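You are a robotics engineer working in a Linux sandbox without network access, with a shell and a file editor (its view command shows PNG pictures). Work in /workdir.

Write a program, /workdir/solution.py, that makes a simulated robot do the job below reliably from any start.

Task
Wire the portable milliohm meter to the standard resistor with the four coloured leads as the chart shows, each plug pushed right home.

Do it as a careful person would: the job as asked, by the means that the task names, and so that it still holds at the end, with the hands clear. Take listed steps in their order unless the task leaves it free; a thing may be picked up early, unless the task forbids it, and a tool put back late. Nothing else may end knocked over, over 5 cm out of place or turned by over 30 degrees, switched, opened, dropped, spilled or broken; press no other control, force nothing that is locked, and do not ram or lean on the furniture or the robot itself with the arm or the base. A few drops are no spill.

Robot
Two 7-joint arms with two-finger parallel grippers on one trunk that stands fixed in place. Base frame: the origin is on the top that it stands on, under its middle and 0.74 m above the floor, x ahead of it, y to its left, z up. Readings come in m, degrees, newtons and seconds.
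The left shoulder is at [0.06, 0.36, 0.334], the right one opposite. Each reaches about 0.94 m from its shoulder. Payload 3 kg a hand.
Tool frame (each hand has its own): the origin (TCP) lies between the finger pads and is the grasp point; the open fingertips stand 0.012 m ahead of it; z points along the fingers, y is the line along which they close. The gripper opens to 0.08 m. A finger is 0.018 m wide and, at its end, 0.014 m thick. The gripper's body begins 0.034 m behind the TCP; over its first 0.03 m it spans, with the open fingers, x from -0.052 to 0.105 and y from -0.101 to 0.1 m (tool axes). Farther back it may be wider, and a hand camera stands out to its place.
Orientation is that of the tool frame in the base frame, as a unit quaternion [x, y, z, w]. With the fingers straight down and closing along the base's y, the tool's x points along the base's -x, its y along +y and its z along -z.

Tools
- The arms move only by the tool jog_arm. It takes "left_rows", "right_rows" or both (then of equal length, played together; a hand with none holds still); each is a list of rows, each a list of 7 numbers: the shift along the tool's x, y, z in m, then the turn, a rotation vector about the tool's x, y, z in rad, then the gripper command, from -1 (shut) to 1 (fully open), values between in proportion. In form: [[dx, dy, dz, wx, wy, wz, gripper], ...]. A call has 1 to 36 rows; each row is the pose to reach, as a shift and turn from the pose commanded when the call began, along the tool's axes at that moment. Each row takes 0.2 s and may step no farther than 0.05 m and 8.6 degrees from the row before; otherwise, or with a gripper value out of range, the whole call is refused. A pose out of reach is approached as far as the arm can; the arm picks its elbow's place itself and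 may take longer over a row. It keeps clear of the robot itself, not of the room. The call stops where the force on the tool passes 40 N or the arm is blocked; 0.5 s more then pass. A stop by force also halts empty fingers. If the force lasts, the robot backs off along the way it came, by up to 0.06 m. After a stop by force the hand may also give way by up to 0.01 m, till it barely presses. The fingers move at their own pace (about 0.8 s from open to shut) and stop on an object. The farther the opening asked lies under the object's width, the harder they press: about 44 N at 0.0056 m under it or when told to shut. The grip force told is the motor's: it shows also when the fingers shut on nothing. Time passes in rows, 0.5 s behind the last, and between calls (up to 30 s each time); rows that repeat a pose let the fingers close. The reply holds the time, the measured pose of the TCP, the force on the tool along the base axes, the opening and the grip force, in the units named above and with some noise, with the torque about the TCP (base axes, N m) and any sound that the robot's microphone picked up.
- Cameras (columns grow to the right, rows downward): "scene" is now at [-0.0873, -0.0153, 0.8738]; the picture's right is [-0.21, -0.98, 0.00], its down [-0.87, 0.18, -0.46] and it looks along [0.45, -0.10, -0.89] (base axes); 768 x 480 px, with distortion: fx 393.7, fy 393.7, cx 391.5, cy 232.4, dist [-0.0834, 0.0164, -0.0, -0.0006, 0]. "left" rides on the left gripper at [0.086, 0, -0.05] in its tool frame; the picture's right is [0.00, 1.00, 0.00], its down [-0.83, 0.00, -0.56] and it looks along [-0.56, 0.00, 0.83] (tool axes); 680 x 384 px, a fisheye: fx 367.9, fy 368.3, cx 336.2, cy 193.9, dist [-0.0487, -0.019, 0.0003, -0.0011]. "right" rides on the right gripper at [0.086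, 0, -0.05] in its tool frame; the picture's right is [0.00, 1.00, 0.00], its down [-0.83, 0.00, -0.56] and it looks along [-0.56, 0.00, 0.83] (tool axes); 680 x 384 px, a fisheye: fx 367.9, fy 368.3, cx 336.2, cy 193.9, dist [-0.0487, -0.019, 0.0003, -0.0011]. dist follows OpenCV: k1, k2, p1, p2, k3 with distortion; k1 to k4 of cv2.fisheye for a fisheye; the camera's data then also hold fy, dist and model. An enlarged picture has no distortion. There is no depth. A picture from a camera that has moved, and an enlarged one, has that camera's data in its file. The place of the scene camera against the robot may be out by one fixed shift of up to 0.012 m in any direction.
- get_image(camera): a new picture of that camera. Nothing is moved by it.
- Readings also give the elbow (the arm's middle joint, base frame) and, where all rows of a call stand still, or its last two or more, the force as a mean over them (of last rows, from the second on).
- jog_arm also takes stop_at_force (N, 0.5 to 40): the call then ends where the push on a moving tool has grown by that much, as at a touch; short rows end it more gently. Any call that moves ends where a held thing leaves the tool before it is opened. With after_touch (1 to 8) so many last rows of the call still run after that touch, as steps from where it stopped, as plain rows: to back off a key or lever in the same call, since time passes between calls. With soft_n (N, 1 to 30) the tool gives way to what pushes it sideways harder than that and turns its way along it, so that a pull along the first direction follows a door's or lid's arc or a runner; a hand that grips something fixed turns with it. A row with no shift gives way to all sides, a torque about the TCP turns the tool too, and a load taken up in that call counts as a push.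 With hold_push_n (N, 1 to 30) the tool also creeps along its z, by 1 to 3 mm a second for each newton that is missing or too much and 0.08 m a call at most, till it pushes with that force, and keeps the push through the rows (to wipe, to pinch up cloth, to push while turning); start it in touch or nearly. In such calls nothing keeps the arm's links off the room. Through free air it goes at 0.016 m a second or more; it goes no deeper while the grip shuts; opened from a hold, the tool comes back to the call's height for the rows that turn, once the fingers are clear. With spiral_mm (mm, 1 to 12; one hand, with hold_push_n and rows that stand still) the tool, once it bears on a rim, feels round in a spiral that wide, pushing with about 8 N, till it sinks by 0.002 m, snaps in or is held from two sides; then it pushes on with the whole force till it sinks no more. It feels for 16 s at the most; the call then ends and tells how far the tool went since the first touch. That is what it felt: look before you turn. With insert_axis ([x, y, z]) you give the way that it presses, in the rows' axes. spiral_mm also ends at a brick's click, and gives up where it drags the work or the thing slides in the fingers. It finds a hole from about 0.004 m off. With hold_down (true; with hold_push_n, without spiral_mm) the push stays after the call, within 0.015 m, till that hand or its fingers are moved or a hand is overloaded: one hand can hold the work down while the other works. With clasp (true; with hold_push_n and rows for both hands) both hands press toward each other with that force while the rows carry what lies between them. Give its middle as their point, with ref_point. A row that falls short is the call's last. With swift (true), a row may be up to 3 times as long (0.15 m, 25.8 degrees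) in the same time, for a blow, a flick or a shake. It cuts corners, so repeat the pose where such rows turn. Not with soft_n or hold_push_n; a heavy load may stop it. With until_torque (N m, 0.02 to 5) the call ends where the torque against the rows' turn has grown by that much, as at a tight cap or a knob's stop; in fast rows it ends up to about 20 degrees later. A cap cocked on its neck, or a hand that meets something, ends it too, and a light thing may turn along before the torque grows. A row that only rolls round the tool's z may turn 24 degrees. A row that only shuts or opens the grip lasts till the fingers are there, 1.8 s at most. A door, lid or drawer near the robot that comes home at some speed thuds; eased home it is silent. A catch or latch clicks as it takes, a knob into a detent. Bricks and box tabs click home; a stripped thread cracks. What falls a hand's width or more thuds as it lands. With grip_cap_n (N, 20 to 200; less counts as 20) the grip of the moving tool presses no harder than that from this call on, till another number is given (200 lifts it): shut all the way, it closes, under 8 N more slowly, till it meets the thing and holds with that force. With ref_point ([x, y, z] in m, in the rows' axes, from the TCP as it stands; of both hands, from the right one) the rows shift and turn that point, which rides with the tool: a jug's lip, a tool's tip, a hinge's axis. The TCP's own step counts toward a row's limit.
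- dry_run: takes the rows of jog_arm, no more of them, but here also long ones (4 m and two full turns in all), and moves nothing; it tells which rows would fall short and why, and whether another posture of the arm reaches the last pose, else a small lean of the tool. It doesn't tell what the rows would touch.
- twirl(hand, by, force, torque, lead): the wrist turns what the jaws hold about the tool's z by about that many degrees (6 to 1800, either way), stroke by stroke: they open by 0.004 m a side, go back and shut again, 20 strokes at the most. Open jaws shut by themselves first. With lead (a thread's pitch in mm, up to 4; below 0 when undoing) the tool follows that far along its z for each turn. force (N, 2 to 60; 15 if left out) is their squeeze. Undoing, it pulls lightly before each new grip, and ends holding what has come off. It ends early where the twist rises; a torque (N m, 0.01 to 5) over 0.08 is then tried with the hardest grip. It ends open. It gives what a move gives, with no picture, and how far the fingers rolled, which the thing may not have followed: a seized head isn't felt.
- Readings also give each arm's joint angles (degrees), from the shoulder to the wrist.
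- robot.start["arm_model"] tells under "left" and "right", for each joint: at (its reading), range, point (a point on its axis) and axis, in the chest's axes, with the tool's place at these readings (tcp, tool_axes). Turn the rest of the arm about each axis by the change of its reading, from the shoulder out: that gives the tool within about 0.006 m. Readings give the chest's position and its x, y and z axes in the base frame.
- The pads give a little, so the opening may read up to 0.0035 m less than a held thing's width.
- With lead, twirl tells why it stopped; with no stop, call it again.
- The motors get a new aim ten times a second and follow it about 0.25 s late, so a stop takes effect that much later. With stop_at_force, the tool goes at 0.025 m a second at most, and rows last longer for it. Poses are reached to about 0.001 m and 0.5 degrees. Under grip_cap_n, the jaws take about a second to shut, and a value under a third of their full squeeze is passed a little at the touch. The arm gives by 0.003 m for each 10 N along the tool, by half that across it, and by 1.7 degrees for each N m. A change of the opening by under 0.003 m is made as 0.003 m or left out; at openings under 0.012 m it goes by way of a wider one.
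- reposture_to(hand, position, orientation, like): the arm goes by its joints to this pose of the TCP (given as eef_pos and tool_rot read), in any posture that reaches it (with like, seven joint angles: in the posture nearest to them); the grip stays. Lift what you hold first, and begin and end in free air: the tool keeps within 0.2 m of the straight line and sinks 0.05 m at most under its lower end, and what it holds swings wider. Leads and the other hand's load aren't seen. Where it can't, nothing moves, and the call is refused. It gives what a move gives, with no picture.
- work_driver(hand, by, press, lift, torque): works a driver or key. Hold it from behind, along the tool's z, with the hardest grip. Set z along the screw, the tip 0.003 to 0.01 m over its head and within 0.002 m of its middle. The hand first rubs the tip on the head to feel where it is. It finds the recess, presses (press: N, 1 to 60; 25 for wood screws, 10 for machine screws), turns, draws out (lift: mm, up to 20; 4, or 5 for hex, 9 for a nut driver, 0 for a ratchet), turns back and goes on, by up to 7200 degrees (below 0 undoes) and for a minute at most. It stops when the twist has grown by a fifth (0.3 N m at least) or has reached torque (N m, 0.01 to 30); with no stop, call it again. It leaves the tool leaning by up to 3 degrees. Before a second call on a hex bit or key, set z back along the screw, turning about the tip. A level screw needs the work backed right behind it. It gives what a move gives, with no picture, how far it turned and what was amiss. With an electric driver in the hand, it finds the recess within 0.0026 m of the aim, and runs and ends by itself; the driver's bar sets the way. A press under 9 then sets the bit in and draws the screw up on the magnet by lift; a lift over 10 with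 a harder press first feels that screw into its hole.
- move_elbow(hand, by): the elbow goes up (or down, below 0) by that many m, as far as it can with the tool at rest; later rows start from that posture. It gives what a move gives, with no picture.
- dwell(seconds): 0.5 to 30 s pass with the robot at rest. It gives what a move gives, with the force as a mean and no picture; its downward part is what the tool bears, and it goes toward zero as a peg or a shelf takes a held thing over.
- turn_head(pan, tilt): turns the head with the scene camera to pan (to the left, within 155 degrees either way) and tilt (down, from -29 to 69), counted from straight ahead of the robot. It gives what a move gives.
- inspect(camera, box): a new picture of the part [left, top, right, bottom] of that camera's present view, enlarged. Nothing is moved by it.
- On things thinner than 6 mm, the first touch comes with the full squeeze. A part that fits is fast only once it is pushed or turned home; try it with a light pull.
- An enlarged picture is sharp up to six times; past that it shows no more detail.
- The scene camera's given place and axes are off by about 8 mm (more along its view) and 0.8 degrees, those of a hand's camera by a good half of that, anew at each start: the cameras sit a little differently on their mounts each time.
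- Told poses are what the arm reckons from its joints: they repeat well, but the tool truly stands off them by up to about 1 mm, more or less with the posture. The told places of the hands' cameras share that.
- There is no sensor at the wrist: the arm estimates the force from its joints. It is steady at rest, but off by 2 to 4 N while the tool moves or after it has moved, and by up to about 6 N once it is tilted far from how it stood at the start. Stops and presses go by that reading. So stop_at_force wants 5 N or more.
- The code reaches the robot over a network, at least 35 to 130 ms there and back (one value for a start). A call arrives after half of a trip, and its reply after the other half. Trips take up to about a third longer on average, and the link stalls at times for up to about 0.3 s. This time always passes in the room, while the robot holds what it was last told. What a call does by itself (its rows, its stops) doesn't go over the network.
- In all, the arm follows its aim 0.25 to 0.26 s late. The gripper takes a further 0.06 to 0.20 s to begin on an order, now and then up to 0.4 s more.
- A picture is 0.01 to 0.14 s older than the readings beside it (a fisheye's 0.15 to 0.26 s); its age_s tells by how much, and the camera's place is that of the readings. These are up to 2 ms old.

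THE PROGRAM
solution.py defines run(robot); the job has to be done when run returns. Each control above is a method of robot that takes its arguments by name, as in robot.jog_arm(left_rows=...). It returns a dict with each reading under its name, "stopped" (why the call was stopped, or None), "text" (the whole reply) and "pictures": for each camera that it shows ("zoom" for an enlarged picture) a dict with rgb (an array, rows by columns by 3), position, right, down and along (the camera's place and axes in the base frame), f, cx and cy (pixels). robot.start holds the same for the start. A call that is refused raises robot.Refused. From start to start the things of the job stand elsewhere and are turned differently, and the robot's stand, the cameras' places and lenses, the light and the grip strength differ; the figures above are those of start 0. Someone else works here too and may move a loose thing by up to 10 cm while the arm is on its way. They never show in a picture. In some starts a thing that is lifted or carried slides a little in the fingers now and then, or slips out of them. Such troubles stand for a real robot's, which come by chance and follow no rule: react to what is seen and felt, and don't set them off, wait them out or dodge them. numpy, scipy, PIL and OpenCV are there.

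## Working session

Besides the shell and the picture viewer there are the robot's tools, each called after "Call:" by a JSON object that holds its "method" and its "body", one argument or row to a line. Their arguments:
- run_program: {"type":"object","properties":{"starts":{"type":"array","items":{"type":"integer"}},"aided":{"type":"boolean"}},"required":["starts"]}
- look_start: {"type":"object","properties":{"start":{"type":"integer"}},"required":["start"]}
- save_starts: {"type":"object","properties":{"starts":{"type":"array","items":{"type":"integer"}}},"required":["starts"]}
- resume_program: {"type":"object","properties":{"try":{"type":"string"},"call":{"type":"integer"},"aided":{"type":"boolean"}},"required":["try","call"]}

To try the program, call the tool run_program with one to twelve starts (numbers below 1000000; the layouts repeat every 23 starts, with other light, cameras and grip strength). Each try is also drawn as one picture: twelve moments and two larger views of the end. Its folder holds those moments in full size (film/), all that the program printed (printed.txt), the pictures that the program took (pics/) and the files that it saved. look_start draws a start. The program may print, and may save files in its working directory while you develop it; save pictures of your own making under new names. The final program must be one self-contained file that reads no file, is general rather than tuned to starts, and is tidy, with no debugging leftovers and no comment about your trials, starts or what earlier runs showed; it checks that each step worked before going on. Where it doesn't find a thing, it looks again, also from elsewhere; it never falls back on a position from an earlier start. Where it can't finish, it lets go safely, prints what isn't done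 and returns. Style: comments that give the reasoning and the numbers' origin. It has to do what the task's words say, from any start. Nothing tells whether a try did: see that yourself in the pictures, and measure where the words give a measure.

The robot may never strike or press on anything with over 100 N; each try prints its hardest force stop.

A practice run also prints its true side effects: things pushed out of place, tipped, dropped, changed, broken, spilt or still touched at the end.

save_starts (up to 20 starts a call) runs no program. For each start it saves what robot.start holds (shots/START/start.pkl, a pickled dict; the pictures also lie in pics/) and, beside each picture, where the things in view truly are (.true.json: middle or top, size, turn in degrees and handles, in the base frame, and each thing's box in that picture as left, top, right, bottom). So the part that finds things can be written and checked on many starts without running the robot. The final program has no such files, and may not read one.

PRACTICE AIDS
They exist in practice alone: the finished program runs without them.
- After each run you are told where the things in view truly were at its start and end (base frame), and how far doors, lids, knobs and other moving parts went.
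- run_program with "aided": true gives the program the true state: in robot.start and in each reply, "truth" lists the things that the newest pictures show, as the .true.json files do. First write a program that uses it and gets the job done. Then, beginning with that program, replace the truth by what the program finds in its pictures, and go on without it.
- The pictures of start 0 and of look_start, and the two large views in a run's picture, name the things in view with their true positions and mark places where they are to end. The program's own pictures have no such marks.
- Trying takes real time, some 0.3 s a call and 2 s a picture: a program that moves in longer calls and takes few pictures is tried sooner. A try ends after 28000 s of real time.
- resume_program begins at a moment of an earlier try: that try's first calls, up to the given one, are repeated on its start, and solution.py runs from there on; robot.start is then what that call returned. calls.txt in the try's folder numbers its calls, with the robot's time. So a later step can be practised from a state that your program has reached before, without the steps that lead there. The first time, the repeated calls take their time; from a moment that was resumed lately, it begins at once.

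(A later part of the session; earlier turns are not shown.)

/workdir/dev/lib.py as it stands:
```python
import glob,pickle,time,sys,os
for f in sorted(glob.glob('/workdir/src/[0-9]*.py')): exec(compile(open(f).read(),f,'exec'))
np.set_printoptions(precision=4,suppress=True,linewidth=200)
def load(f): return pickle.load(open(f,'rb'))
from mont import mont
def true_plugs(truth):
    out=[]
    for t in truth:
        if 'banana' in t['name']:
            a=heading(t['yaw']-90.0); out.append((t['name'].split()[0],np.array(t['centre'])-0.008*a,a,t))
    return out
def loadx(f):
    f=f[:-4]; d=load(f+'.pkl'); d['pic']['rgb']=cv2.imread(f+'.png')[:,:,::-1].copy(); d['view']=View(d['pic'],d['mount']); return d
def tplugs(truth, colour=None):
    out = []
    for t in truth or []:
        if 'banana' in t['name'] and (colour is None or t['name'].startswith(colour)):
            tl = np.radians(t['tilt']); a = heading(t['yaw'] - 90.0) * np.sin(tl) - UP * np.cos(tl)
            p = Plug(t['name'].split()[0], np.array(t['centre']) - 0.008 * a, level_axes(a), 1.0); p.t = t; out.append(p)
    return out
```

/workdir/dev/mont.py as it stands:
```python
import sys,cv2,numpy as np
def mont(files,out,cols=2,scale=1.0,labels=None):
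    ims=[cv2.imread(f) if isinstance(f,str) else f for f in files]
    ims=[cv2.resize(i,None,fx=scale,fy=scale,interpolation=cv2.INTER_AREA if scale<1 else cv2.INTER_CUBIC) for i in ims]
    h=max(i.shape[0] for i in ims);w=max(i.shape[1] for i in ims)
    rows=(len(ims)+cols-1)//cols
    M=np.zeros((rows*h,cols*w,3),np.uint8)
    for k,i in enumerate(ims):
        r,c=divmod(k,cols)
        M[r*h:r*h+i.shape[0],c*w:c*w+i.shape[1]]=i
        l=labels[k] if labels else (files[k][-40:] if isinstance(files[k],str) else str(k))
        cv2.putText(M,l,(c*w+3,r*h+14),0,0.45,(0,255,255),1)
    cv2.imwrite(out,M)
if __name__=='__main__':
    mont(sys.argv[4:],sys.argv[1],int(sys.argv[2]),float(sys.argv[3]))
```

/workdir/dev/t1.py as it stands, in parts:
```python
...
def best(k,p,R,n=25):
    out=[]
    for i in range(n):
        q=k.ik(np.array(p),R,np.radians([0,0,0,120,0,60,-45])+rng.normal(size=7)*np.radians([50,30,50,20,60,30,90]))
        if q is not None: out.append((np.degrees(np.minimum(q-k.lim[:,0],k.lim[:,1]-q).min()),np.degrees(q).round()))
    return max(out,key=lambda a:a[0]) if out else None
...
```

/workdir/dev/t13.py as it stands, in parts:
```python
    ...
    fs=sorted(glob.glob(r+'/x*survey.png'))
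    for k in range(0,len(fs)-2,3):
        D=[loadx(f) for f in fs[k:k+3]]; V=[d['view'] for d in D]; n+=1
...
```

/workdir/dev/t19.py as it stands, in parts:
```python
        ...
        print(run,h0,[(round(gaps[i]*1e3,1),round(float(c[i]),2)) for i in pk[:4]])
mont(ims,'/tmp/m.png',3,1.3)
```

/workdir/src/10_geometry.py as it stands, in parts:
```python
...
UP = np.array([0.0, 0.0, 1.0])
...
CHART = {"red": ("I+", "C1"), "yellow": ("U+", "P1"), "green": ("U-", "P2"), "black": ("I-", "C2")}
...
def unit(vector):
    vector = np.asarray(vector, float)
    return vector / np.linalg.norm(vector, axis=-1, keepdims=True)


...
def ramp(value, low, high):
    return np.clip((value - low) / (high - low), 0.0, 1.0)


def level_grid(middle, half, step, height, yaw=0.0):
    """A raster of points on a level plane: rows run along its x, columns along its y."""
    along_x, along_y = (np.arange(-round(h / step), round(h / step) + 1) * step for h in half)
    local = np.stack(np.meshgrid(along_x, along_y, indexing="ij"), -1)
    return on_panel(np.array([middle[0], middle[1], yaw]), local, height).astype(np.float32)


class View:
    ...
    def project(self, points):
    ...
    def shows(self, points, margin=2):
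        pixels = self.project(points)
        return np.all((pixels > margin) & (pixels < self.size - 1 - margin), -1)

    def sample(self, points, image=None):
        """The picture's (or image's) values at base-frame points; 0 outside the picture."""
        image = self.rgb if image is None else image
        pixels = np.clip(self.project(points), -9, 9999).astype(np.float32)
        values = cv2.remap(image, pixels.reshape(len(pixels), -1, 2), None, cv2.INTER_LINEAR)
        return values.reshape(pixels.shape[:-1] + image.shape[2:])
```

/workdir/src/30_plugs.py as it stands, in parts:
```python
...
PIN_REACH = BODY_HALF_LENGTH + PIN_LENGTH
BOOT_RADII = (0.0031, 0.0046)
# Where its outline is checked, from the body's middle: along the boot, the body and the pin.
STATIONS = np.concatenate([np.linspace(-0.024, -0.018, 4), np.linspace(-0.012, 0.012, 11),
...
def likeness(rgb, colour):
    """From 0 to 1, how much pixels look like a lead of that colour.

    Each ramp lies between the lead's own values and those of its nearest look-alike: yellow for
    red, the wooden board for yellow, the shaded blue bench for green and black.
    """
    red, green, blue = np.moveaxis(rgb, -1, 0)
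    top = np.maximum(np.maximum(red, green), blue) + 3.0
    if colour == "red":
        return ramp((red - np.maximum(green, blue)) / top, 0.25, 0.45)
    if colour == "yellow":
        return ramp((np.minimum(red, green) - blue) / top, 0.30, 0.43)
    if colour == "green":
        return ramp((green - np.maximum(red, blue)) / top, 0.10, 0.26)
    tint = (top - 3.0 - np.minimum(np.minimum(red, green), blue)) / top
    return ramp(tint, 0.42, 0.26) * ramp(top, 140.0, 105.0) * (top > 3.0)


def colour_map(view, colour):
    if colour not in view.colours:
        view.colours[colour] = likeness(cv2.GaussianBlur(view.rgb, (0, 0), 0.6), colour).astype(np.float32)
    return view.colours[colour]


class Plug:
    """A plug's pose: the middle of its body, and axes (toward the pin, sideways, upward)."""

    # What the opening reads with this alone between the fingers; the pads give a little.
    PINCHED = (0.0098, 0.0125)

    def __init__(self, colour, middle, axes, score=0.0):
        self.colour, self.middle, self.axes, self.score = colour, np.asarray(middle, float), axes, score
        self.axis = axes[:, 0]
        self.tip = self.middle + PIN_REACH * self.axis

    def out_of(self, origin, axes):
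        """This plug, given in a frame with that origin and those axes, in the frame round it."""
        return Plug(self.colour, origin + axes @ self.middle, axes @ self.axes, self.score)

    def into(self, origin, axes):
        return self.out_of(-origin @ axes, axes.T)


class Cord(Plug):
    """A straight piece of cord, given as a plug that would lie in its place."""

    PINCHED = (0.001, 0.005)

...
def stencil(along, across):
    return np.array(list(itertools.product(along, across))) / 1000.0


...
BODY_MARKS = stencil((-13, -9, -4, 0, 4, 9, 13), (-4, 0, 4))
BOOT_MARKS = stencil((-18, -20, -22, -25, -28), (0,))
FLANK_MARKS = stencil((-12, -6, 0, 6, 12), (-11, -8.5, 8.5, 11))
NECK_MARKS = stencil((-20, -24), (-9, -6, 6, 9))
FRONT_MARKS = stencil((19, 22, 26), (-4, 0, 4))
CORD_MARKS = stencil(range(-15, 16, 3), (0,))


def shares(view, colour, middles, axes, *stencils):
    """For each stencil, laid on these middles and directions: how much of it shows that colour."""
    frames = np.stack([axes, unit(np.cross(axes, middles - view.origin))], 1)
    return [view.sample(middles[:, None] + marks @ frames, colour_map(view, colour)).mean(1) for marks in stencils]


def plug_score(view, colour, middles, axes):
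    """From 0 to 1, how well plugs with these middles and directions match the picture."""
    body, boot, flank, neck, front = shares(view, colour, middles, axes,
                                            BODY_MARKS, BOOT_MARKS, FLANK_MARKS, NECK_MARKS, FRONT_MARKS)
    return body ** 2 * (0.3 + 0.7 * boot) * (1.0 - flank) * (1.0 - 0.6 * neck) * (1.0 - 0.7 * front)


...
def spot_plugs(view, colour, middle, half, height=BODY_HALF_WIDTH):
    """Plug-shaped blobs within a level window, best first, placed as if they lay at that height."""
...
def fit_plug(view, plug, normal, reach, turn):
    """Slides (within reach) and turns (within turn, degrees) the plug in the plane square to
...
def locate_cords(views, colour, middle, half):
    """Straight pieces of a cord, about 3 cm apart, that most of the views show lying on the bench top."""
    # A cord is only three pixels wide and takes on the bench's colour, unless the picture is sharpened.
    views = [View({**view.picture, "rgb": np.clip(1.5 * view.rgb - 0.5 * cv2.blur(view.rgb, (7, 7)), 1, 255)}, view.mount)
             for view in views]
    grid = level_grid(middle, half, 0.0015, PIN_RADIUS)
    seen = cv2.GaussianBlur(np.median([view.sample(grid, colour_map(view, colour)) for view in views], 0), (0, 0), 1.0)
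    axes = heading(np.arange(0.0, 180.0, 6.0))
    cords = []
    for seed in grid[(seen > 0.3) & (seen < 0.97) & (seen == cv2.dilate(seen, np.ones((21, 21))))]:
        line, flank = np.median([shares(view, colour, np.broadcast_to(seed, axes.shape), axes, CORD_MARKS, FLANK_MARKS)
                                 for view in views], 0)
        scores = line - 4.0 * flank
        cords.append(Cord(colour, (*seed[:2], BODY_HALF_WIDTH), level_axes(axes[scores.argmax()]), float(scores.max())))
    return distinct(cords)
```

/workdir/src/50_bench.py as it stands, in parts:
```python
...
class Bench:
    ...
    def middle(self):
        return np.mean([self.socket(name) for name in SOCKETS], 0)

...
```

```bash
cd /workdir/dev && cat > t20.py <<'E'
from lib import *
ims=[]
for r in sorted(glob.glob(sys.argv[1])):
    fs=sorted(glob.glob(r+'/x*right_survey.png'))[:3]
    if len(fs)<3: continue
    d=loadx(fs[1]); v=d['view']
    for t in tplugs(d['truth'],'black')[:1]:
        ps=spot_plugs(v,'black',t.middle,(0.02,0.02))
        p=ps[0] if ps else t
        print(r[-7:],'%.2f'%p.score,np.ravel(shares(v,'black',p.middle[None],p.axis[None],BODY_MARKS,BOOT_MARKS,FLANK_MARKS,NECK_MARKS,FRONT_MARKS)).round(2),v.sample(p.middle[None]).round(),v.sample(p.middle[None]+0.02*p.axes[:,1]).round())
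        g=level_grid(t.middle,(0.045,0.03),0.0004,0.006)
        ims.append(np.hstack([v.sample(g)[:,:,::-1],np.repeat(255*v.sample(g,colour_map(v,'black'))[...,None],3,2)]).astype(np.uint8))
mont(ims,'/tmp/m.png',4,1.0)
E
python3 t20.py '../runs/013*'
```

```text
_start0 0.71 [0.91 0.85 0.   0.06 0.01] [[54. 52. 49.]] [[ 61.  79. 125.]]
start10 0.81 [0.97 0.85 0.   0.05 0.01] [[60. 58. 59.]] [[ 70.  88. 138.]]
start13 0.61 [0.84 0.79 0.   0.   0.  ] [[72. 73. 73.]] [[ 71.  99. 168.]]
start17 0.58 [0.82 0.91 0.   0.   0.12] [[57. 54. 55.]] [[ 60.  80. 131.]]
start19 0.41 [0.67 0.88 0.   0.   0.  ] [[54. 58. 61.]] [[ 70.  98. 161.]]
_start2 0.79 [0.9  0.96 0.   0.   0.  ] [[53. 52. 54.]] [[ 51.  72. 128.]]
start21 0.64 [0.84 0.89 0.   0.01 0.  ] [[57. 61. 63.]] [[ 40. 110.  84.]]
_start3 0.66 [0.92 0.89 0.   0.   0.21] [[44. 42. 40.]] [[ 41.  59. 102.]]
_start4 0.67 [0.9  0.93 0.   0.02 0.18] [[55. 50. 49.]] [[ 59.  75. 113.]]
_start5 0.43 [0.73 0.76 0.   0.   0.04] [[50. 53. 56.]] [[ 56.  79. 129.]]
_start7 0.76 [0.91 0.96 0.   0.   0.08] [[56. 56. 53.]] [[ 65.  95. 156.]]
_start9 1.00 [0.72 0.54 0.   0.   0.03] [[42. 41. 39.]] [[37. 53. 93.]]
```

View /tmp/m.png

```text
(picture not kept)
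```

```bash
cd /workdir && cp -r src /tmp/src013 && python3 - <<'E'
p='/workdir/src/30_plugs.py'; s=open(p).read()
s=s.replace('''    """From 0 to 1, how much pixels look like a lead of that colour.

    Each ramp lies between the lead's own values and those of its nearest look-alike: yellow for
    red, the wooden board for yellow, the shaded blue bench for green and black.
    """''','''    """From 0 to 1, how much pixels look like a lead of that colour, or like the blue bench.

    Each ramp lies between the lead's own values and those of its nearest look-alike: yellow for
    red, the wooden board for yellow, the shaded bench for green and black.
    """''')
s=s.replace('''    tint = (top - 3.0 - np.minimum(np.minimum(red, green), blue)) / top
    return ramp(tint, 0.42, 0.26) * ramp(top, 140.0, 105.0) * (top > 3.0)
''','''    bluish = (blue - red) / top
    if colour == "blue":
        return ramp(bluish, 0.30, 0.40)
    # How blue the bench comes out depends on the camera: 0.5 to 0.6.
    bench = np.median(np.append(bluish[bluish > 0.4], 0.5))
    tint = (np.maximum(red, green) - np.minimum(np.minimum(red, green), blue)) / top
    return ramp(bench - bluish, 0.08, 0.24) * ramp(tint, 0.42, 0.26) * ramp(top, 140.0, 105.0) * (top > 3.0)
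''')
s=s.replace('''    def into(self, origin, axes):
        return self.out_of(-origin @ axes, axes.T)
''','''    def into(self, origin, axes):
        return self.out_of(-origin @ axes, axes.T)

    def on_edge(self):
        """This plug rolled onto an edge, as a twisted cord may hold it."""
        roll = Rotation.from_euler("x", 45.0, degrees=True).as_matrix()
        return Plug(self.colour, self.middle, self.axes @ roll, self.score)
''')
s=s.replace('''    # What the opening reads with this alone between the fingers; the pads give a little.
    PINCHED = (0.0098, 0.0125)
''','''    # What the opening reads with this between the fingers, flat or on edge; the pads give a little.
    PINCHED = (0.0098, 0.0168)
    PINCHED_FLAT = 0.0125
''')
s=s.replace('''CORD_MARKS = stencil(range(-15, 16, 3), (0,))
''','''CORD_MARKS = stencil(range(-15, 16, 3), (0,))
JAW_MARKS = stencil(range(-14, 5, 3), (-11.5, -9.2, 9.2, 11.5))
''')
s=s.replace('''        line, flank = np.median([shares(view, colour, np.broadcast_to(seed, axes.shape), axes, CORD_MARKS, FLANK_MARKS)
                                 for view in views], 0)
        scores = line - 4.0 * flank
''','''        middles = np.broadcast_to(seed, axes.shape)
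        # Bare bench on both sides leaves room for the fingers, and rules out the furniture's dark edges.
        line, bench = np.median([shares(view, colour, middles, axes, CORD_MARKS)
                                 + shares(view, "blue", middles, axes, FLANK_MARKS) for view in views], 0)
        scores = line - 4.0 * (1.0 - bench)
''')
s+='''

def has_cord_beside(view, plug):
    """Whether a cord lies where the fingers would sweep it up with the plug."""
    return any(shares(view, colour, plug.middle[None], plug.axis[None], JAW_MARKS)[0][0] > 0.06 for colour in CHART)


def gap_under(view, colour, socket):
    """How far the plug in that socket stands off home, in a view from the side; None if none shows.

    It goes by the two rims of the boot, which stand clear of any cord on the panel."""
    toward = unit((view.origin - socket) * (1, 1, 0))
    across = np.cross(UP, toward)
    body = socket + 0.018 * UP + BODY_MARKS @ np.array([UP, across])
    if view.sample(body, colour_map(view, colour)).mean() < 0.5:
        return None
    gaps = np.arange(-0.0015, 0.012, 0.0001)
    score = 1.0
    for height, radius in zip(BOOT_HEIGHTS, BOOT_RADII):
        rims = (socket + radius * toward + (height + gaps)[:, None, None] * UP
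                + np.linspace(-0.9, 0.9, 15)[:, None] * radius * across)
        step = np.linalg.norm(view.sample(rims + 0.0002 * UP) - view.sample(rims - 0.0002 * UP), axis=-1)
        score = score * (step / (step + 20.0)).mean(1)
    return float(gaps[score.argmax()])
'''
s=s.replace('''BOOT_RADII = (0.0031, 0.0046)
''','''# The boot's two rims: their radii, and their heights over the collar with the plug right home.
BOOT_RADII = (0.0031, 0.0046)
BOOT_HEIGHTS = (0.0392, 0.0286)
''')
open(p,'w').write(s)
E
cd dev && python3 t20.py '../runs/013*' | cut -c1-50 && python3 - <<'E'
import re
s=open('t13.py').read()
s=s.replace("for k in range(0,len(fs)-2,3):","for k in [k for k in range(0,min(len(fs)-2,30),3) if int(fs[k+2].split('/x')[1][:3])-int(fs[k].split('/x')[1][:3])==4]:")
open('t13.py','w').write(s)
E
time python3 t13.py '../runs/013*' | cut -c1-170
```

```text
_start0 0.70 [0.9  0.84 0.   0.06 0.  ] [[54. 52. 
start10 0.88 [0.97 0.97 0.   0.08 0.01] [[61. 59. 
start13 0.73 [0.93 0.79 0.   0.   0.  ] [[71. 72. 
start17 0.74 [0.92 0.98 0.01 0.01 0.14] [[58. 55. 
start19 0.69 [0.88 0.85 0.   0.   0.  ] [[55. 59. 
_start2 0.86 [0.97 0.89 0.   0.   0.  ] [[53. 53. 
start21 0.75 [0.9  0.96 0.02 0.03 0.  ] [[57. 62. 
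_start3 0.68 [0.9  1.   0.   0.04 0.2 ] [[44. 41. 
_start4 0.67 [0.95 0.93 0.   0.   0.31] [[53. 50. 
_start5 0.68 [0.87 0.96 0.   0.03 0.07] [[50. 53. 
_start7 0.79 [0.94 0.98 0.   0.02 0.12] [[56. 56. 
_start9 0.33 [0.65 0.69 0.   0.   0.  ] [[42. 42. 
FALSE ../runs/013_start0/x067_left_survey.png red [ 0.296  0.326 -0.003] -10 0.77 ([0.295, 0.328, 0.006], 90)
MISS ../runs/013_start0/x067_left_survey.png red [0.295, 0.328, 0.006] 90
FALSE ../runs/013_start0/x105_left_survey.png black [0.261 0.149 0.024] 10 0.31 ([0.143, -0.44, 0.006], 90)
FALSE ../runs/013_start0/x343_left_survey.png black [0.373 0.147 0.017] 170 0.33 ([0.282, -0.017, 0.078], 2)
FALSE ../runs/013_start0/x343_left_survey.png black [0.253 0.142 0.015] 20 0.30 ([0.282, -0.017, 0.078], 2)
FALSE ../runs/013_start0/x380_left_survey.png red [0.284 0.12  0.076] -110 0.57 ([0.282, 0.118, 0.075], 1)
FALSE ../runs/013_start10/x155_right_survey.png black [ 0.512 -0.203  0.009] 50 0.35 ([0.202, -0.427, 0.006], 90)
FALSE ../runs/013_start10/x155_right_survey.png black [ 0.506 -0.22   0.029] 50 0.31 ([0.202, -0.427, 0.006], 90)
FALSE ../runs/013_start10/x175_right_survey.png green [ 0.242 -0.474  0.006] -120 0.46 ([0.232, -0.492, 0.006], 90)
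FALSE ../runs/013_start10/x218_right_survey.png green [ 0.299 -0.257  0.071] 110 0.33 ([0.239, -0.2, 0.075], 0)
FALSE ../runs/013_start10/x218_right_survey.png black [ 0.508 -0.215  0.023] 50 0.36 ([0.202, -0.427, 0.006], 90)
FALSE ../runs/013_start10/x236_right_survey.png black [ 0.249 -0.19   0.076] 130 0.47 ([0.202, -0.428, 0.006], 90)
FALSE ../runs/013_start10/x236_right_survey.png black [ 0.321 -0.22   0.068] 160 0.45 ([0.202, -0.428, 0.006], 90)
FALSE ../runs/013_start10/x236_right_survey.png black [ 0.307 -0.203  0.041] 160 0.30 ([0.202, -0.428, 0.006], 90)
FALSE ../runs/013_start10/x273_right_survey.png black [ 0.512 -0.204  0.01 ] 50 0.37 ([0.227, -0.456, 0.006], 90)
FALSE ../runs/013_start13/x068_left_survey.png black [0.26  0.146 0.015] 10 0.32 ([0.372, -0.436, 0.006], 90)
FALSE ../runs/013_start13/x136_right_survey.png black [ 0.572 -0.141  0.001] 50 0.34 ([0.372, -0.436, 0.006], 90)
FALSE ../runs/013_start17/x030_left_survey.png black [0.373 0.151 0.023] 170 0.33 ([0.203, -0.414, 0.006], 90)
FALSE ../runs/013_start17/x067_left_survey.png black [0.258 0.141 0.009] 10 0.35 ([0.203, -0.414, 0.006], 90)
FALSE ../runs/013_start17/x085_left_survey.png black [0.258 0.146 0.018] 10 0.34 ([0.203, -0.414, 0.006], 90)
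FALSE ../runs/013_start17/x267_right_survey.png green [ 0.289 -0.199  0.083] 110 0.63 ([0.289, -0.2, 0.075], 0)
FALSE ../runs/013_start17/x305_left_survey.png black [0.255 0.143 0.012] 10 0.31 ([0.283, -0.017, 0.075], 0)
FALSE ../runs/013_start17/x342_left_survey.png black [0.257 0.145 0.015] 10 0.32 ([0.283, -0.017, 0.075], 0)
FALSE ../runs/013_start19/x030_left_survey.png black [0.517 0.171 0.019] 90 0.35 ([0.107, -0.592, 0.006], 90)
FALSE ../runs/013_start19/x090_left_survey.png black [0.521 0.164 0.009] 90 0.40 ([0.107, -0.592, 0.006], 90)
FALSE ../runs/013_start19/x090_left_survey.png black [0.513 0.338 0.021] -80 0.30 ([0.107, -0.592, 0.006], 90)
FALSE ../runs/013_start19/x136_right_survey.png black [ 0.084 -0.631 -0.001] -30 0.65 ([0.085, -0.626, 0.006], 90)
FALSE ../runs/013_start19/x136_right_survey.png black [ 0.431 -0.82  -0.003] 170 0.37 ([0.107, -0.592, 0.006], 90)
MISS ../runs/013_start19/x136_right_survey.png black [0.085, -0.626, 0.006] 90
FALSE ../runs/013_start19/x258_left_survey.png black [0.515 0.341 0.017] -90 0.39 ([0.108, -0.592, 0.006], 90)
FALSE ../runs/013_start19/x258_left_survey.png black [0.516 0.172 0.021] 90 0.33 ([0.108, -0.592, 0.006], 90)
FALSE ../runs/013_start2/x288_left_survey.png black [0.37  0.147 0.017] 170 0.35 ([0.283, -0.018, 0.075], 1)
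FALSE ../runs/013_start21/x104_left_survey.png black [0.321 0.    0.018] 170 0.31 ([0.204, -0.547, 0.006], 90)
FALSE ../runs/013_start21/x177_right_survey.png green [ 0.212 -0.361  0.068] 0 0.32 ([0.239, -0.35, 0.075], 0)
FALSE ../runs/013_start21/x177_right_survey.png green [ 0.234 -0.371  0.082] -170 0.31 ([0.239, -0.35, 0.075], 0)
FALSE ../runs/013_start21/x304_right_survey.png black [ 0.247 -0.335  0.074] 140 0.46 ([0.274, -0.429, 0.006], 89)
FALSE ../runs/013_start21/x304_right_survey.png black [ 0.514 -0.359  0.019] 50 0.34 ([0.274, -0.429, 0.006], 89)
FALSE ../runs/013_start21/x327_right_survey.png green [ 0.317 -0.395  0.047] 90 0.38 ([0.239, -0.349, 0.075], 0)
FALSE ../runs/013_start21/x327_right_survey.png green [ 0.25  -0.286  0.015] 150 0.36 ([0.239, -0.349, 0.075], 0)
FALSE ../runs/013_start21/x327_right_survey.png green [ 0.316 -0.377  0.022] 100 0.32 ([0.239, -0.349, 0.075], 0)
FALSE ../runs/013_start21/x370_right_survey.png green [ 0.258 -0.325  0.075] 160 0.33 ([0.239, -0.349, 0.075], 0)
FALSE ../runs/013_start21/x370_right_survey.png black [ 0.246 -0.328  0.066] 150 0.42 ([0.274, -0.429, 0.006], 89)
FALSE ../runs/013_start3/x142_right_survey.png black [ 0.191 -0.471  0.009] 170 0.72 ([0.178, -0.469, 0.006], 90)
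MISS ../runs/013_start3/x142_right_survey.png black [0.178, -0.469, 0.006] 90
FALSE ../runs/013_start3/x180_right_survey.png black [ 0.193 -0.472  0.009] 170 0.67 ([0.178, -0.469, 0.006], 90)
MISS ../runs/013_start3/x180_right_survey.png black [0.178, -0.469, 0.006] 90
FALSE ../runs/013_start3/x224_right_survey.png black [ 0.19  -0.471  0.007] 170 0.70 ([0.177, -0.469, 0.006], 90)
MISS ../runs/013_start3/x224_right_survey.png black [0.177, -0.469, 0.006] 90
FALSE ../runs/013_start3/x261_right_survey.png green [ 0.29  -0.2    0.083] 110 0.61 ([0.29, -0.2, 0.075], 0)
FALSE ../runs/013_start3/x261_right_survey.png black [ 0.268 -0.265  0.004] 10 0.31 ([0.348, -0.2, 0.075], 1)
FALSE ../runs/013_start3/x299_left_survey.png black [0.373 0.143 0.016] 170 0.32 ([0.283, -0.017, 0.075], 1)
FALSE ../runs/013_start3/x336_left_survey.png red [0.283 0.12  0.08 ] -110 0.59 ([0.283, 0.117, 0.075], 0)
FALSE ../runs/013_start5/x030_left_survey.png black [0.043 0.014 0.006] -80 0.33 ([0.178, -0.561, 0.006], 90)
FALSE ../runs/013_start5/x048_left_survey.png black [0.058 0.    0.022] 90 0.37 ([0.178, -0.561, 0.006], 90)
FALSE ../runs/013_start5/x048_left_survey.png black [0.045 0.019 0.01 ] -70 0.33 ([0.178, -0.561, 0.006], 90)
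FALSE ../runs/013_start5/x086_left_survey.png black [0.043 0.016 0.007] -70 0.41 ([0.178, -0.561, 0.006], 90)
FALSE ../runs/013_start5/x086_left_survey.png black [ 0.321 -0.003  0.012] 170 0.34 ([0.178, -0.561, 0.006], 90)
FALSE ../runs/013_start5/x110_left_survey.png black [ 0.321 -0.001  0.017] 170 0.33 ([0.178, -0.561, 0.006], 90)
FALSE ../runs/013_start5/x110_left_survey.png black [0.044 0.017 0.008] -80 0.32 ([0.178, -0.561, 0.006], 90)
FALSE ../runs/013_start5/x134_left_survey.png black [0.321 0.003 0.022] 170 0.32 ([0.178, -0.561, 0.006], 90)
FALSE ../runs/013_start5/x134_left_survey.png black [0.054 0.004 0.019] 100 0.31 ([0.178, -0.561, 0.006], 90)
FALSE ../runs/013_start5/x246_left_survey.png black [0.044 0.017 0.008] -70 0.40 ([0.178, -0.561, 0.006], 90)
FALSE ../runs/013_start5/x246_left_survey.png black [ 0.322 -0.002  0.015] 170 0.33 ([0.178, -0.561, 0.006], 90)
FALSE ../runs/013_start7/x126_left_survey.png black [0.047 0.006 0.005] 110 0.31 ([0.14, -0.554, 0.006], 90)
FALSE ../runs/013_start7/x126_left_survey.png black [0.326 0.    0.02 ] 170 0.31 ([0.14, -0.554, 0.006], 90)
FALSE ../runs/013_start7/x171_right_survey.png green [ 0.225 -0.391  0.071] -50 0.45 ([0.239, -0.35, 0.075], 0)
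FALSE ../runs/013_start7/x171_right_survey.png green [ 0.229 -0.395  0.061] -60 0.37 ([0.239, -0.35, 0.075], 0)
FALSE ../runs/013_start7/x171_right_survey.png green [ 0.211 -0.381  0.064] -30 0.37 ([0.239, -0.35, 0.075], 0)
FALSE ../runs/013_start7/x191_right_survey.png green [ 0.224 -0.393  0.067] -60 0.45 ([0.239, -0.35, 0.075], 0)
FALSE ../runs/013_start7/x191_right_survey.png green [ 0.214 -0.386  0.066] -40 0.42 ([0.239, -0.35, 0.075], 0)
FALSE ../runs/013_start7/x322_left_survey.png black [0.239 0.035 0.006] -10 0.32 ([0.232, -0.168, 0.075], 0)
FALSE ../runs/013_start7/x322_left_survey.png black [0.047 0.001 0.002] 110 0.32 ([0.232, -0.168, 0.075], 0)
FALSE ../runs/013_start9/x131_right_survey.png black [ 0.324 -0.483  0.008] -10 0.36 ([0.328, -0.484, 0.006], 90)
FALSE ../runs/013_start9/x169_right_survey.png green [ 0.365 -0.273  0.071] -100 0.37 ([0.289, -0.25, 0.075], 0)
FALSE ../runs/013_start9/x169_right_survey.png green [ 0.327 -0.229  0.068] -170 0.33 ([0.289, -0.25, 0.075], 0)
FALSE ../runs/013_start9/x169_right_survey.png green [ 0.336 -0.235  0.075] -180 0.33 ([0.289, -0.25, 0.075], 0)
FALSE ../runs/013_start9/x169_right_survey.png green [ 0.361 -0.299  0.068] 80 0.32 ([0.289, -0.25, 0.075], 0)
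FALSE ../runs/013_start9/x334_left_survey.png red [0.286 0.078 0.085] -100 0.43 ([0.282, 0.067, 0.075], 0)
361 [-0.7418 -0.3544  0.3978  0.8072] [1.9089 1.8116 3.012  0.1269] [7.9969 8.0837 9.2676 0.9973] [0.3176 0.5918 0.7076 0.8081] 0.22547869522030614
real	0m27.181s
user	0m26.461s
sys	0m1.646s
```

```bash
cd /workdir && python3 - <<'E'
p='/workdir/src/30_plugs.py'; s=open(p).read()
s=s.replace('''    return body ** 2 * (0.3 + 0.7 * boot) * (1.0 - flank) * (1.0 - 0.6 * neck) * (1.0 - 0.7 * front)
''','''    score = body ** 2 * (0.3 + 0.7 * boot) * (1.0 - flank) * (1.0 - 0.6 * neck) * (1.0 - 0.7 * front)
    if colour == "black":
        # In dim light a pin passes for black as well, but it is still the brighter end.
        pin, boot = (view.sample(middles[:, None] + way * BOOT_MARKS[:, :1] * axes[:, None])[..., 0].mean(1)
                     for way in (-1, 1))
        score *= ramp(pin / (boot + 1.0), 0.5, 1.1)
    return score
''')
open(p,'w').write(s)
E
cd dev; python3 t13.py '../runs/013*' | cut -c1-170 | grep -v " 0\.[34][0-9] (" ; cat > t21.py <<'E'
from lib import *
import re
# close looks: roll and cord-beside against the width that the fingers then read
E=[];ims=[];lab=[]
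for run in sorted(glob.glob(sys.argv[1])):
    lines=open(run+'/printed.txt').read().split('\n')
    for i,l in enumerate(lines):
        if 'look_closely' in l and 'insp' in l:
            d=loadx(run+'/'+l.split()[-1]+'.png'); v=d['view']
            T=tplugs(d['truth'])
            if not T: continue
            t=min(T,key=lambda t:np.linalg.norm(v.project(t.middle)-v.size/2))
            js=[x for x in lines[i:i+5] if 'take/jog' in x]; w=float(re.search(r' w (\S+)',js[-1])[1]) if js else -1
            ps=[p for p in spot_plugs(v,t.colour,t.middle,(0.04,0.04),t.middle[2]) if np.linalg.norm(p.middle-t.middle)<0.015]
            if not ps: print('NONE',run,l[:5]); continue
            a,b=(fit_plug(v,p,UP,0.005,12.0) for p in (ps[0],ps[0].on_edge())); best=max(a,b,key=lambda p:p.score)
            c=has_cord_beside(v,best); e=(best.middle-t.middle)@t.axes*1e3; E.append(e)
            if c or b is best or not 0.0098<w<0.0125 or best.axis@t.axis<0.9:
                print(len(ims),run[-11:],l[:5],t.colour,'flat %.2f edge %.2f'%(a.score,b.score),'cord' if c else '',w,e.round(1),round(best.axis@t.axis,1)); ims.append(v.rgb[:,:,::-1].astype(np.uint8))
print(len(E),np.std(E,0)); mont(ims,'/tmp/m.png',7,0.3)
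E
python3 t21.py '../runs/013*'
```

```text
FALSE ../runs/013_start0/x067_left_survey.png red [ 0.296  0.326 -0.003] -10 0.77 ([0.295, 0.328, 0.006], 90)
MISS ../runs/013_start0/x067_left_survey.png red [0.295, 0.328, 0.006] 90
FALSE ../runs/013_start0/x380_left_survey.png red [0.284 0.12  0.076] -110 0.57 ([0.282, 0.118, 0.075], 1)
FALSE ../runs/013_start17/x267_right_survey.png green [ 0.289 -0.199  0.083] 110 0.63 ([0.289, -0.2, 0.075], 0)
FALSE ../runs/013_start19/x136_right_survey.png black [ 0.084 -0.631 -0.001] -30 0.65 ([0.085, -0.626, 0.006], 90)
MISS ../runs/013_start19/x136_right_survey.png black [0.085, -0.626, 0.006] 90
FALSE ../runs/013_start3/x261_right_survey.png green [ 0.29  -0.2    0.083] 110 0.61 ([0.29, -0.2, 0.075], 0)
FALSE ../runs/013_start3/x336_left_survey.png red [0.283 0.12  0.08 ] -110 0.59 ([0.283, 0.117, 0.075], 0)
364 [-0.7561 -0.3439  0.3988  0.8057] [1.9113 1.8135 2.9954 0.1276] [7.9969 8.0837 9.2676 0.9973] [0.3176 0.5905 0.705  0.8058] 0.23415052790601715
NONE ../runs/013_start0 #74 l
NONE ../runs/013_start0 #157 
NONE ../runs/013_start0 #311 
NONE ../runs/013_start0 #387 
NONE ../runs/013_start0 #405 
0 013_start10 #81 l yellow flat 0.57 edge 0.33 cord 0.0114 [ 7.9 10.1  2. ] 0.0
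1 013_start10 #162  green flat 0.65 edge 0.38  0.0244 [-1.7  0.3  0. ] 1.0
2 013_start10 #225  green flat 0.54 edge 0.38 cord 0.0121 [-2.3 -0.4 -0.9] 0.9
NONE ../runs/013_start10 #361 
NONE ../runs/013_start13 #75 l
NONE ../runs/013_start13 #97 l
NONE ../runs/013_start13 #189 
NONE ../runs/013_start13 #272 
3 013_start13 #365  red flat 0.41 edge 0.63  0.0156 [ 0.2 -1.4  0. ] 1.0
4 013_start13 #426  red flat 0.40 edge 0.63  0.0245 [-1.7  1.4  0. ] 1.0
5 013_start13 #447  red flat 0.42 edge 0.64  0.0156 [-0.3 -0.3  0. ] 1.0
6 013_start13 #470  red flat 0.41 edge 0.63  0.0241 [ 0.9  0.4 -0. ] 1.0
7 013_start13 #491  red flat 0.40 edge 0.62  0.0156 [-0.5 -0.4 -0. ] 1.0
8 013_start13 #537  red flat 0.37 edge 0.58  0.0153 [ 0.3 -1.  -0. ] 1.0
9 013_start13 #560  red flat 0.41 edge 0.63  0.0238 [ 0.5 -0.6 -0. ] 1.0
NONE ../runs/013_start17 #190 
10 013_start17 #228  black flat 0.55 edge 0.35 cord 0.0112 [-0.   0.6  0. ] 1.0
NONE ../runs/013_start17 #274 
NONE ../runs/013_start17 #349 
NONE ../runs/013_start17 #367 
NONE ../runs/013_start19 #75 l
NONE ../runs/013_start19 #97 l
11 013_start19 #181  green flat 0.59 edge 0.43 cord 0.0019 [ 3.5 -8.1  1.1] 0.4
NONE ../runs/013_start19 #203 
NONE ../runs/013_start19 #473 
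NONE ../runs/013_start2 #75 l
12 /013_start2 #165  green flat 0.62 edge 0.38  0.0113 [15.6  0.1  0. ] -1.0
NONE ../runs/013_start2 #258 
NONE ../runs/013_start2 #345 
NONE ../runs/013_start2 #363 
NONE ../runs/013_start21 #184 
NONE ../runs/013_start21 #256 
13 013_start21 #312  green flat 0.64 edge 0.37  0.0019 [-0.2 -7.5  0. ] 1.0
NONE ../runs/013_start21 #377 
14 013_start21 #434  black flat 0.66 edge 0.39  0.0238 [0.2 0.8 0. ] 1.0
15 013_start21 #742  red flat 0.68 edge 0.39  0.0112 [13.6 -5.7  0. ] -0.7
16 /013_start3 #74 l yellow flat 0.41 edge 0.58  0.015 [1.1 0.8 0. ] 1.0
17 /013_start3 #149  green flat 0.65 edge 0.41 cord 0.0112 [-0.1 -0.7  0. ] 1.0
18 /013_start3 #187  green flat 0.62 edge 0.40 cord 0.0112 [ 8.5 -7.5  1.3] -0.0
19 /013_start3 #306  red flat 0.64 edge 0.41 cord 0.0116 [-0.2 -0.9  0. ] 1.0
20 /013_start3 #343  red flat 0.63 edge 0.41 cord 0.0116 [15.4 -0.7  1.9] -1.0
NONE ../runs/013_start3 #361 
21 /013_start4 #77 l yellow flat 0.64 edge 0.46 cord 0.0115 [ 2.8 -5.1  0.4] 0.6
NONE ../runs/013_start4 #193 
NONE ../runs/013_start4 #268 
NONE ../runs/013_start4 #381 
NONE ../runs/013_start5 #216 
22 /013_start5 #446  red flat 0.70 edge 0.39 cord 0.0241 [-0.6  0.7  0. ] 1.0
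23 /013_start5 #466  red flat 0.69 edge 0.42 cord 0.0112 [-1.5  1.8  0. ] 1.0
24 /013_start7 #77 l yellow flat 0.66 edge 0.45 cord 0.0112 [10.   9.3  1.2] -0.4
NONE ../runs/013_start7 #178 
NONE ../runs/013_start7 #198 
NONE ../runs/013_start7 #368 
25 /013_start9 #74 l yellow flat 0.66 edge 0.42 cord 0.0112 [ 9.  -7.5 -0.8] 0.0
NONE ../runs/013_start9 #176 
NONE ../runs/013_start9 #250 
NONE ../runs/013_start9 #341 
NONE ../runs/013_start9 #359 
92 [3.4937 2.3941 0.3777]
```

View /tmp/m.png

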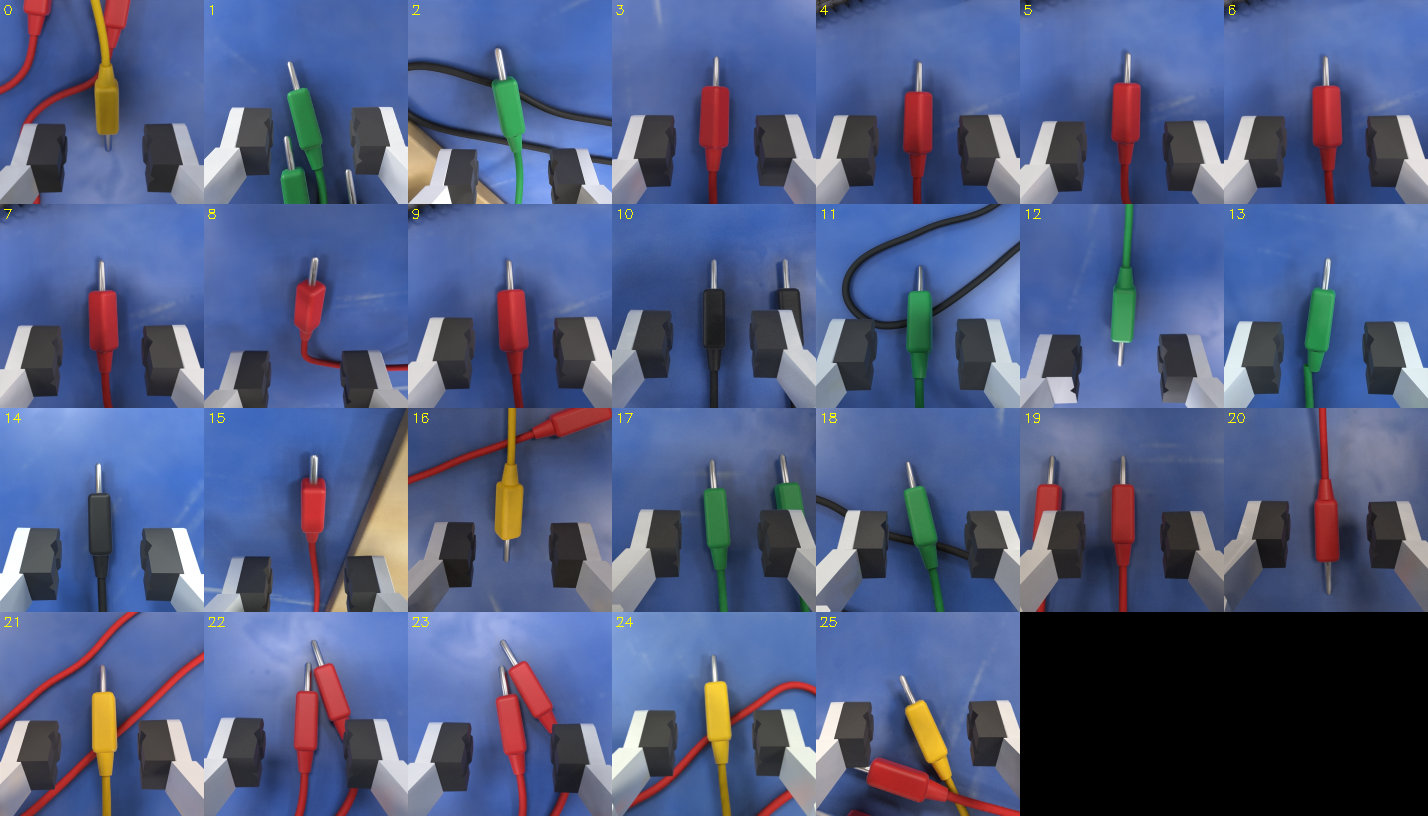

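```bash
cd /workdir && for a in "13 426" "13 470" "21 434" "19 181" "21 312"; do set -- $a; grep -B4 -A5 "^#$2 look_closely" runs/013_start$1/printed.txt | grep -v "dry_\|lift/\|approach/" | sed 's/; the commanded.*//; s/(the readings.*//' | cut -c1-300; echo; done; grep -h -B3 "^Setback: something" runs/013_start7/printed.txt | cut -c1-300
```

```text
#426 look_closely/insp t=604.8 w=1434 x426_left_look_closely
      T [0.493, 0.313, 0.008] 158 90 | [0.283, 0.117, 0.075] -180 0
#427 take/jog_ t=606.2 w=1435 l 1  [0.4752, 0.3217, 0.0351] F [2.6, -0.3, 0.2] w 0.0245 q [70, -96, -128, 152, -164, 38, -130] 
#428 take/jog_ t=607.6 w=1437 l 4 {'stop_at_force': 8.0} [0.4746, 0.3237, 0.0208] F [1.5, -0.4, 1.9] w 0.0245 q [68, -99, -130, 150, -164, 38, -133] ['left hand out of reach, approached as far as the arm can: row 4 (row 4: joint 2, 5 at its end (1 is at the shoulder); short by 0.006 m and 1.0 degree
Setback: something is in the way at the red lead

#470 look_closely/insp t=672.7 w=1518 x470_left_look_closely
      T [0.493, 0.315, 0.009] 162 90 | [0.283, 0.117, 0.075] -180 0
#471 take/jog_ t=674.2 w=1520 l 1  [0.4767, 0.3216, 0.0357] F [2.0, -0.3, 0.5] w 0.0241 q [68, -99, -129, 152, -164, 42, -131] 
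#472 take/jog_ t=675.0 w=1521 l 5 {'stop_at_force': 8.0} [0.4767, 0.3217, 0.0356] F [2.0, -0.3, 0.6] w 0.0241 q [68, -99, -129, 152, -164, 42, -131] ['left hand out of reach, approached as far as the arm can: row 1 (row 1: joint 2, 5 at its end (1 is at the shoulder); short by 0.006 m and 1.0 degree
Setback: something is in the way at the red lead

OPTION Plug 3.0 [ 0.412 -0.659  0.006] right 0.0 50.0
#434 look_closely/insp t=609.5 w=1753 x434_right_look_closely
      T [0.33, -0.432, 0.006] -96 90 | [0.417, -0.664, 0.006] 131 89
#435 take/jog_ t=610.6 w=1755 r 1  [0.4059, -0.6504, 0.0358] F [0.8, -2.3, -0.3] w 0.0238 q [-104, 40, 53, 150, -163, 48, -43] 
#436 take/jog_ t=611.4 w=1755 r 5 {'stop_at_force': 8.0} [0.4054, -0.6499, 0.0357] F [0.6, -3.3, -0.9] w 0.0238 q [-105, 40, 53, 150, -163, 48, -42] ['right hand out of reach, approached as far as the arm can: row 1 (row 1: joint 5 at its end (1 is at the shoulder); short by 0.005 m and 1.0 degrees)
Setback: something is in the way at the black lead

OPTION Plug 2.2 [ 0.33  -0.631  0.006] right 0.0 50.0
#181 look_closely/insp t=272.6 w=467 x181_right_look_closely
      T [0.325, -0.636, 0.008] -18 73 | [0.239, -0.35, 0.075] -180 0
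#182 take/jog_ t=274.2 w=470 r 1  [0.3373, -0.6216, 0.0334] F [0.7, -0.1, -0.8] w 0.0241 q [4, 27, -29, 145, -56, 43, -21] 
#183 take/jog_ t=275.8 w=475 r 4 {'stop_at_force': 8.0} [0.3381, -0.6206, 0.0157] F [-0.8, -0.4, 0.2] w 0.0241 q [4, 31, -29, 144, -57, 41, -20] 
#184 take/jog_ t=277.2 w=479 r 2  [0.3382, -0.6205, 0.0158] F [-0.7, -0.2, 0.1] w 0.0019 q [4, 31, -29, 144, -57, 41, -20] 
#185 take/jog_ t=278.5 w=484 r 2  [0.3382, -0.6205, 0.0158] F [-0.8, -0.2, -0.1] w 0.0237 q [4, 31, -29, 144, -57, 41, -20] 

#312 look_closely/insp t=426.8 w=1121 x312_right_look_closely
      T [0.297, -0.562, 0.011] -166 101 | [0.239, -0.349, 0.075] -178 0
#313 take/jog_ t=428.1 w=1127 r 1  [0.2802, -0.5721, 0.0336] F [-1.8, -1.5, -1.6] w 0.0238 q [-10, 25, -48, 162, 105, 68, 7] 
#314 take/jog_ t=429.5 w=1132 r 4 {'stop_at_force': 8.0} [0.2805, -0.5718, 0.0164] F [-1.3, -2.3, -0.4] w 0.0238 q [-12, 30, -45, 161, 108, 70, 5] 
#315 take/jog_ t=430.8 w=1138 r 2  [0.2801, -0.572, 0.0176] F [-2.5, -2.5, 3.1] w 0.0019 q [-12, 30, -45, 161, 108, 71, 5] 
#316 take/jog_ t=432.4 w=1144 r 2  [0.2799, -0.5721, 0.018] F [-1.8, -2.3, -1.2] w 0.024 q [-12, 30, -46, 161, 108, 70, 5] 

      T [0.235, -0.639, 0.006] -100 90 | [0.239, -0.35, 0.075] -180 0
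#179 take/jog_ t=247.3 w=482 r 1  [0.2398, -0.6196, 0.0344] F [-0.2, 1.0, 0.8] w 0.0237 q [-1, 19, -35, 162, -118, 39, 5] 
#180 take/jog_ t=248.6 w=486 r 4 {'stop_at_force': 8.0} [0.239, -0.6203, 0.0267] F [1.0, 3.0, 0.4] w 0.0237 q [-2, 22, -34, 161, -118, 39, 7] ["stopped in row 4 (right hand): the force on the tool changed by as much as was asked; the commanded pose now lies on the row's line, as far along as t"]
Setback: something is in the way at the green lead
```

```bash
cd /workdir && for s in 4 19; do grep -B6 "^Setback: the left arm fell" runs/013_start$s/printed.txt | tail -7 | cut -c1-360; done; grep -B4 "^Setback: the left arm fell" runs/013_start5/printed.txt | head -5 | cut -c1-360;  grep -h "^REFUSED" runs/013_start*/printed.txt | cut -c1-150 | sort | uniq -c
```

```text
#415 press/jog_ t=549.0 w=1312 l 6 {'hold_push_n': 30.0} [0.3574, -0.2193, 0.0926] F [-1.5, 5.8, 30.8] w 0.0113 q [55, 52, -2, 76, 36, 83, -142] ['heard: snap']
#416 press/jog_ t=550.8 w=1318 l 6 {'hold_push_n': 30.0} [0.3574, -0.2194, 0.0926] F [0.9, 3.5, 27.9] w 0.0113 q [55, 52, -2, 76, 36, 83, -142] 
#417 press/jog_ t=551.6 w=1320 l 1  [0.3574, -0.2194, 0.0926] F [4.0, -0.9, 16.1] w 0.0113 q [55, 52, -2, 76, 36, 83, -141] 
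HOME z 0.0926
#418 let_go/jog_ t=553.2 w=1325 l 2  [0.3573, -0.2194, 0.0925] F [2.4, -1.6, -0.7] w 0.0223 q [55, 52, -2, 76, 35, 83, -141] 
#419 let_go/jog_ t=554.8 w=1326 l 5  [0.3827, -0.2199, 0.2631] F [1.4, -1.0, -0.6] w 0.0223 q [52, 43, -2, 66, 34, 100, -132] 
Setback: the left arm fell short of its goal
#493 press/jog_ t=741.9 w=1274 l 6 {'hold_push_n': 30.0} [0.3085, -0.2711, 0.0838] F [-1.6, 15.2, 29.1] w 0.0115 q [49, 58, 15, 70, 25, 79, -131] 
#494 press/jog_ t=743.7 w=1280 l 6 {'hold_push_n': 30.0} [0.3085, -0.2711, 0.0832] F [-2.1, 16.0, 29.0] w 0.0115 q [49, 58, 15, 70, 25, 79, -131] 
#495 press/jog_ t=744.6 w=1283 l 1  [0.3085, -0.2711, 0.0832] F [0.2, 10.7, 17.6] w 0.0115 q [49, 58, 15, 70, 25, 79, -131] 
HOME z 0.0832
#496 let_go/jog_ t=746.2 w=1287 l 2  [0.3085, -0.2709, 0.0832] F [1.2, 2.7, -2.0] w 0.0226 q [48, 58, 15, 70, 25, 79, -131] 
#497 let_go/jog_ t=747.8 w=1289 l 5  [0.3343, -0.2708, 0.2519] F [2.5, 1.4, -0.2] w 0.0226 q [45, 49, 18, 62, 24, 95, -123] 
Setback: the left arm fell short of its goal
SURVEY -1 0.31 [('green', [0.268, -0.636, 0.006], -10, 0.82), ('green', [0.26, -0.676, 0.006], -10, 0.74), ('black', [0.18, -0.602, 0.006], 0, 0.57), ('black', [0.183, -0.562, 0.006], 0, 0.56)]
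#99 rest/repo t=157.2 w=252 r 0  [0.212, -0.6859, 0.3343] F [1.9, -0.4, 0.4] w 0.0801 q [-63, -20, -2, 137, 0, 83, 0] 
REFUSED reposture_to survey it found no way there; nothing moved {'hand': 'left', 'position': [0.5032812515093851, -0.1902024261248941, 0.3009087067778578], 'like': [42.22865926369394, 0.0, 0.0, 135.0, 0.0, 80.0, 42.22865926369394], 'orientation': [0.0, 0.898794046299167, 0.0, -0.4383711467890774]}
#100 survey/jog_ t=162.8 w=257 l 21  [0.4906, -0.1543, 0.3012] F [2.9, 1.7, 1.1] w 0.0794 q [28, 69, 44, 26, 3, 123, 62] ['left hand out of reach, approached as far as the arm can: row 21 (row 21: the arm is stretched; short by 0.038 m and 3.0 degrees)']
Setback: the left arm fell short of its goal
      5 REFUSED reposture_to survey it found no way there; nothing moved {'hand': 'left', 'position': [0.5032812515093851, -0.1891619939254809, 0.300908706777
      8 REFUSED reposture_to survey it found no way there; nothing moved {'hand': 'left', 'position': [0.5032812515093851, -0.18948073811810734, 0.30090870677
     10 REFUSED reposture_to survey it found no way there; nothing moved {'hand': 'left', 'position': [0.5032812515093851, -0.1902024261248941, 0.300908706777
```

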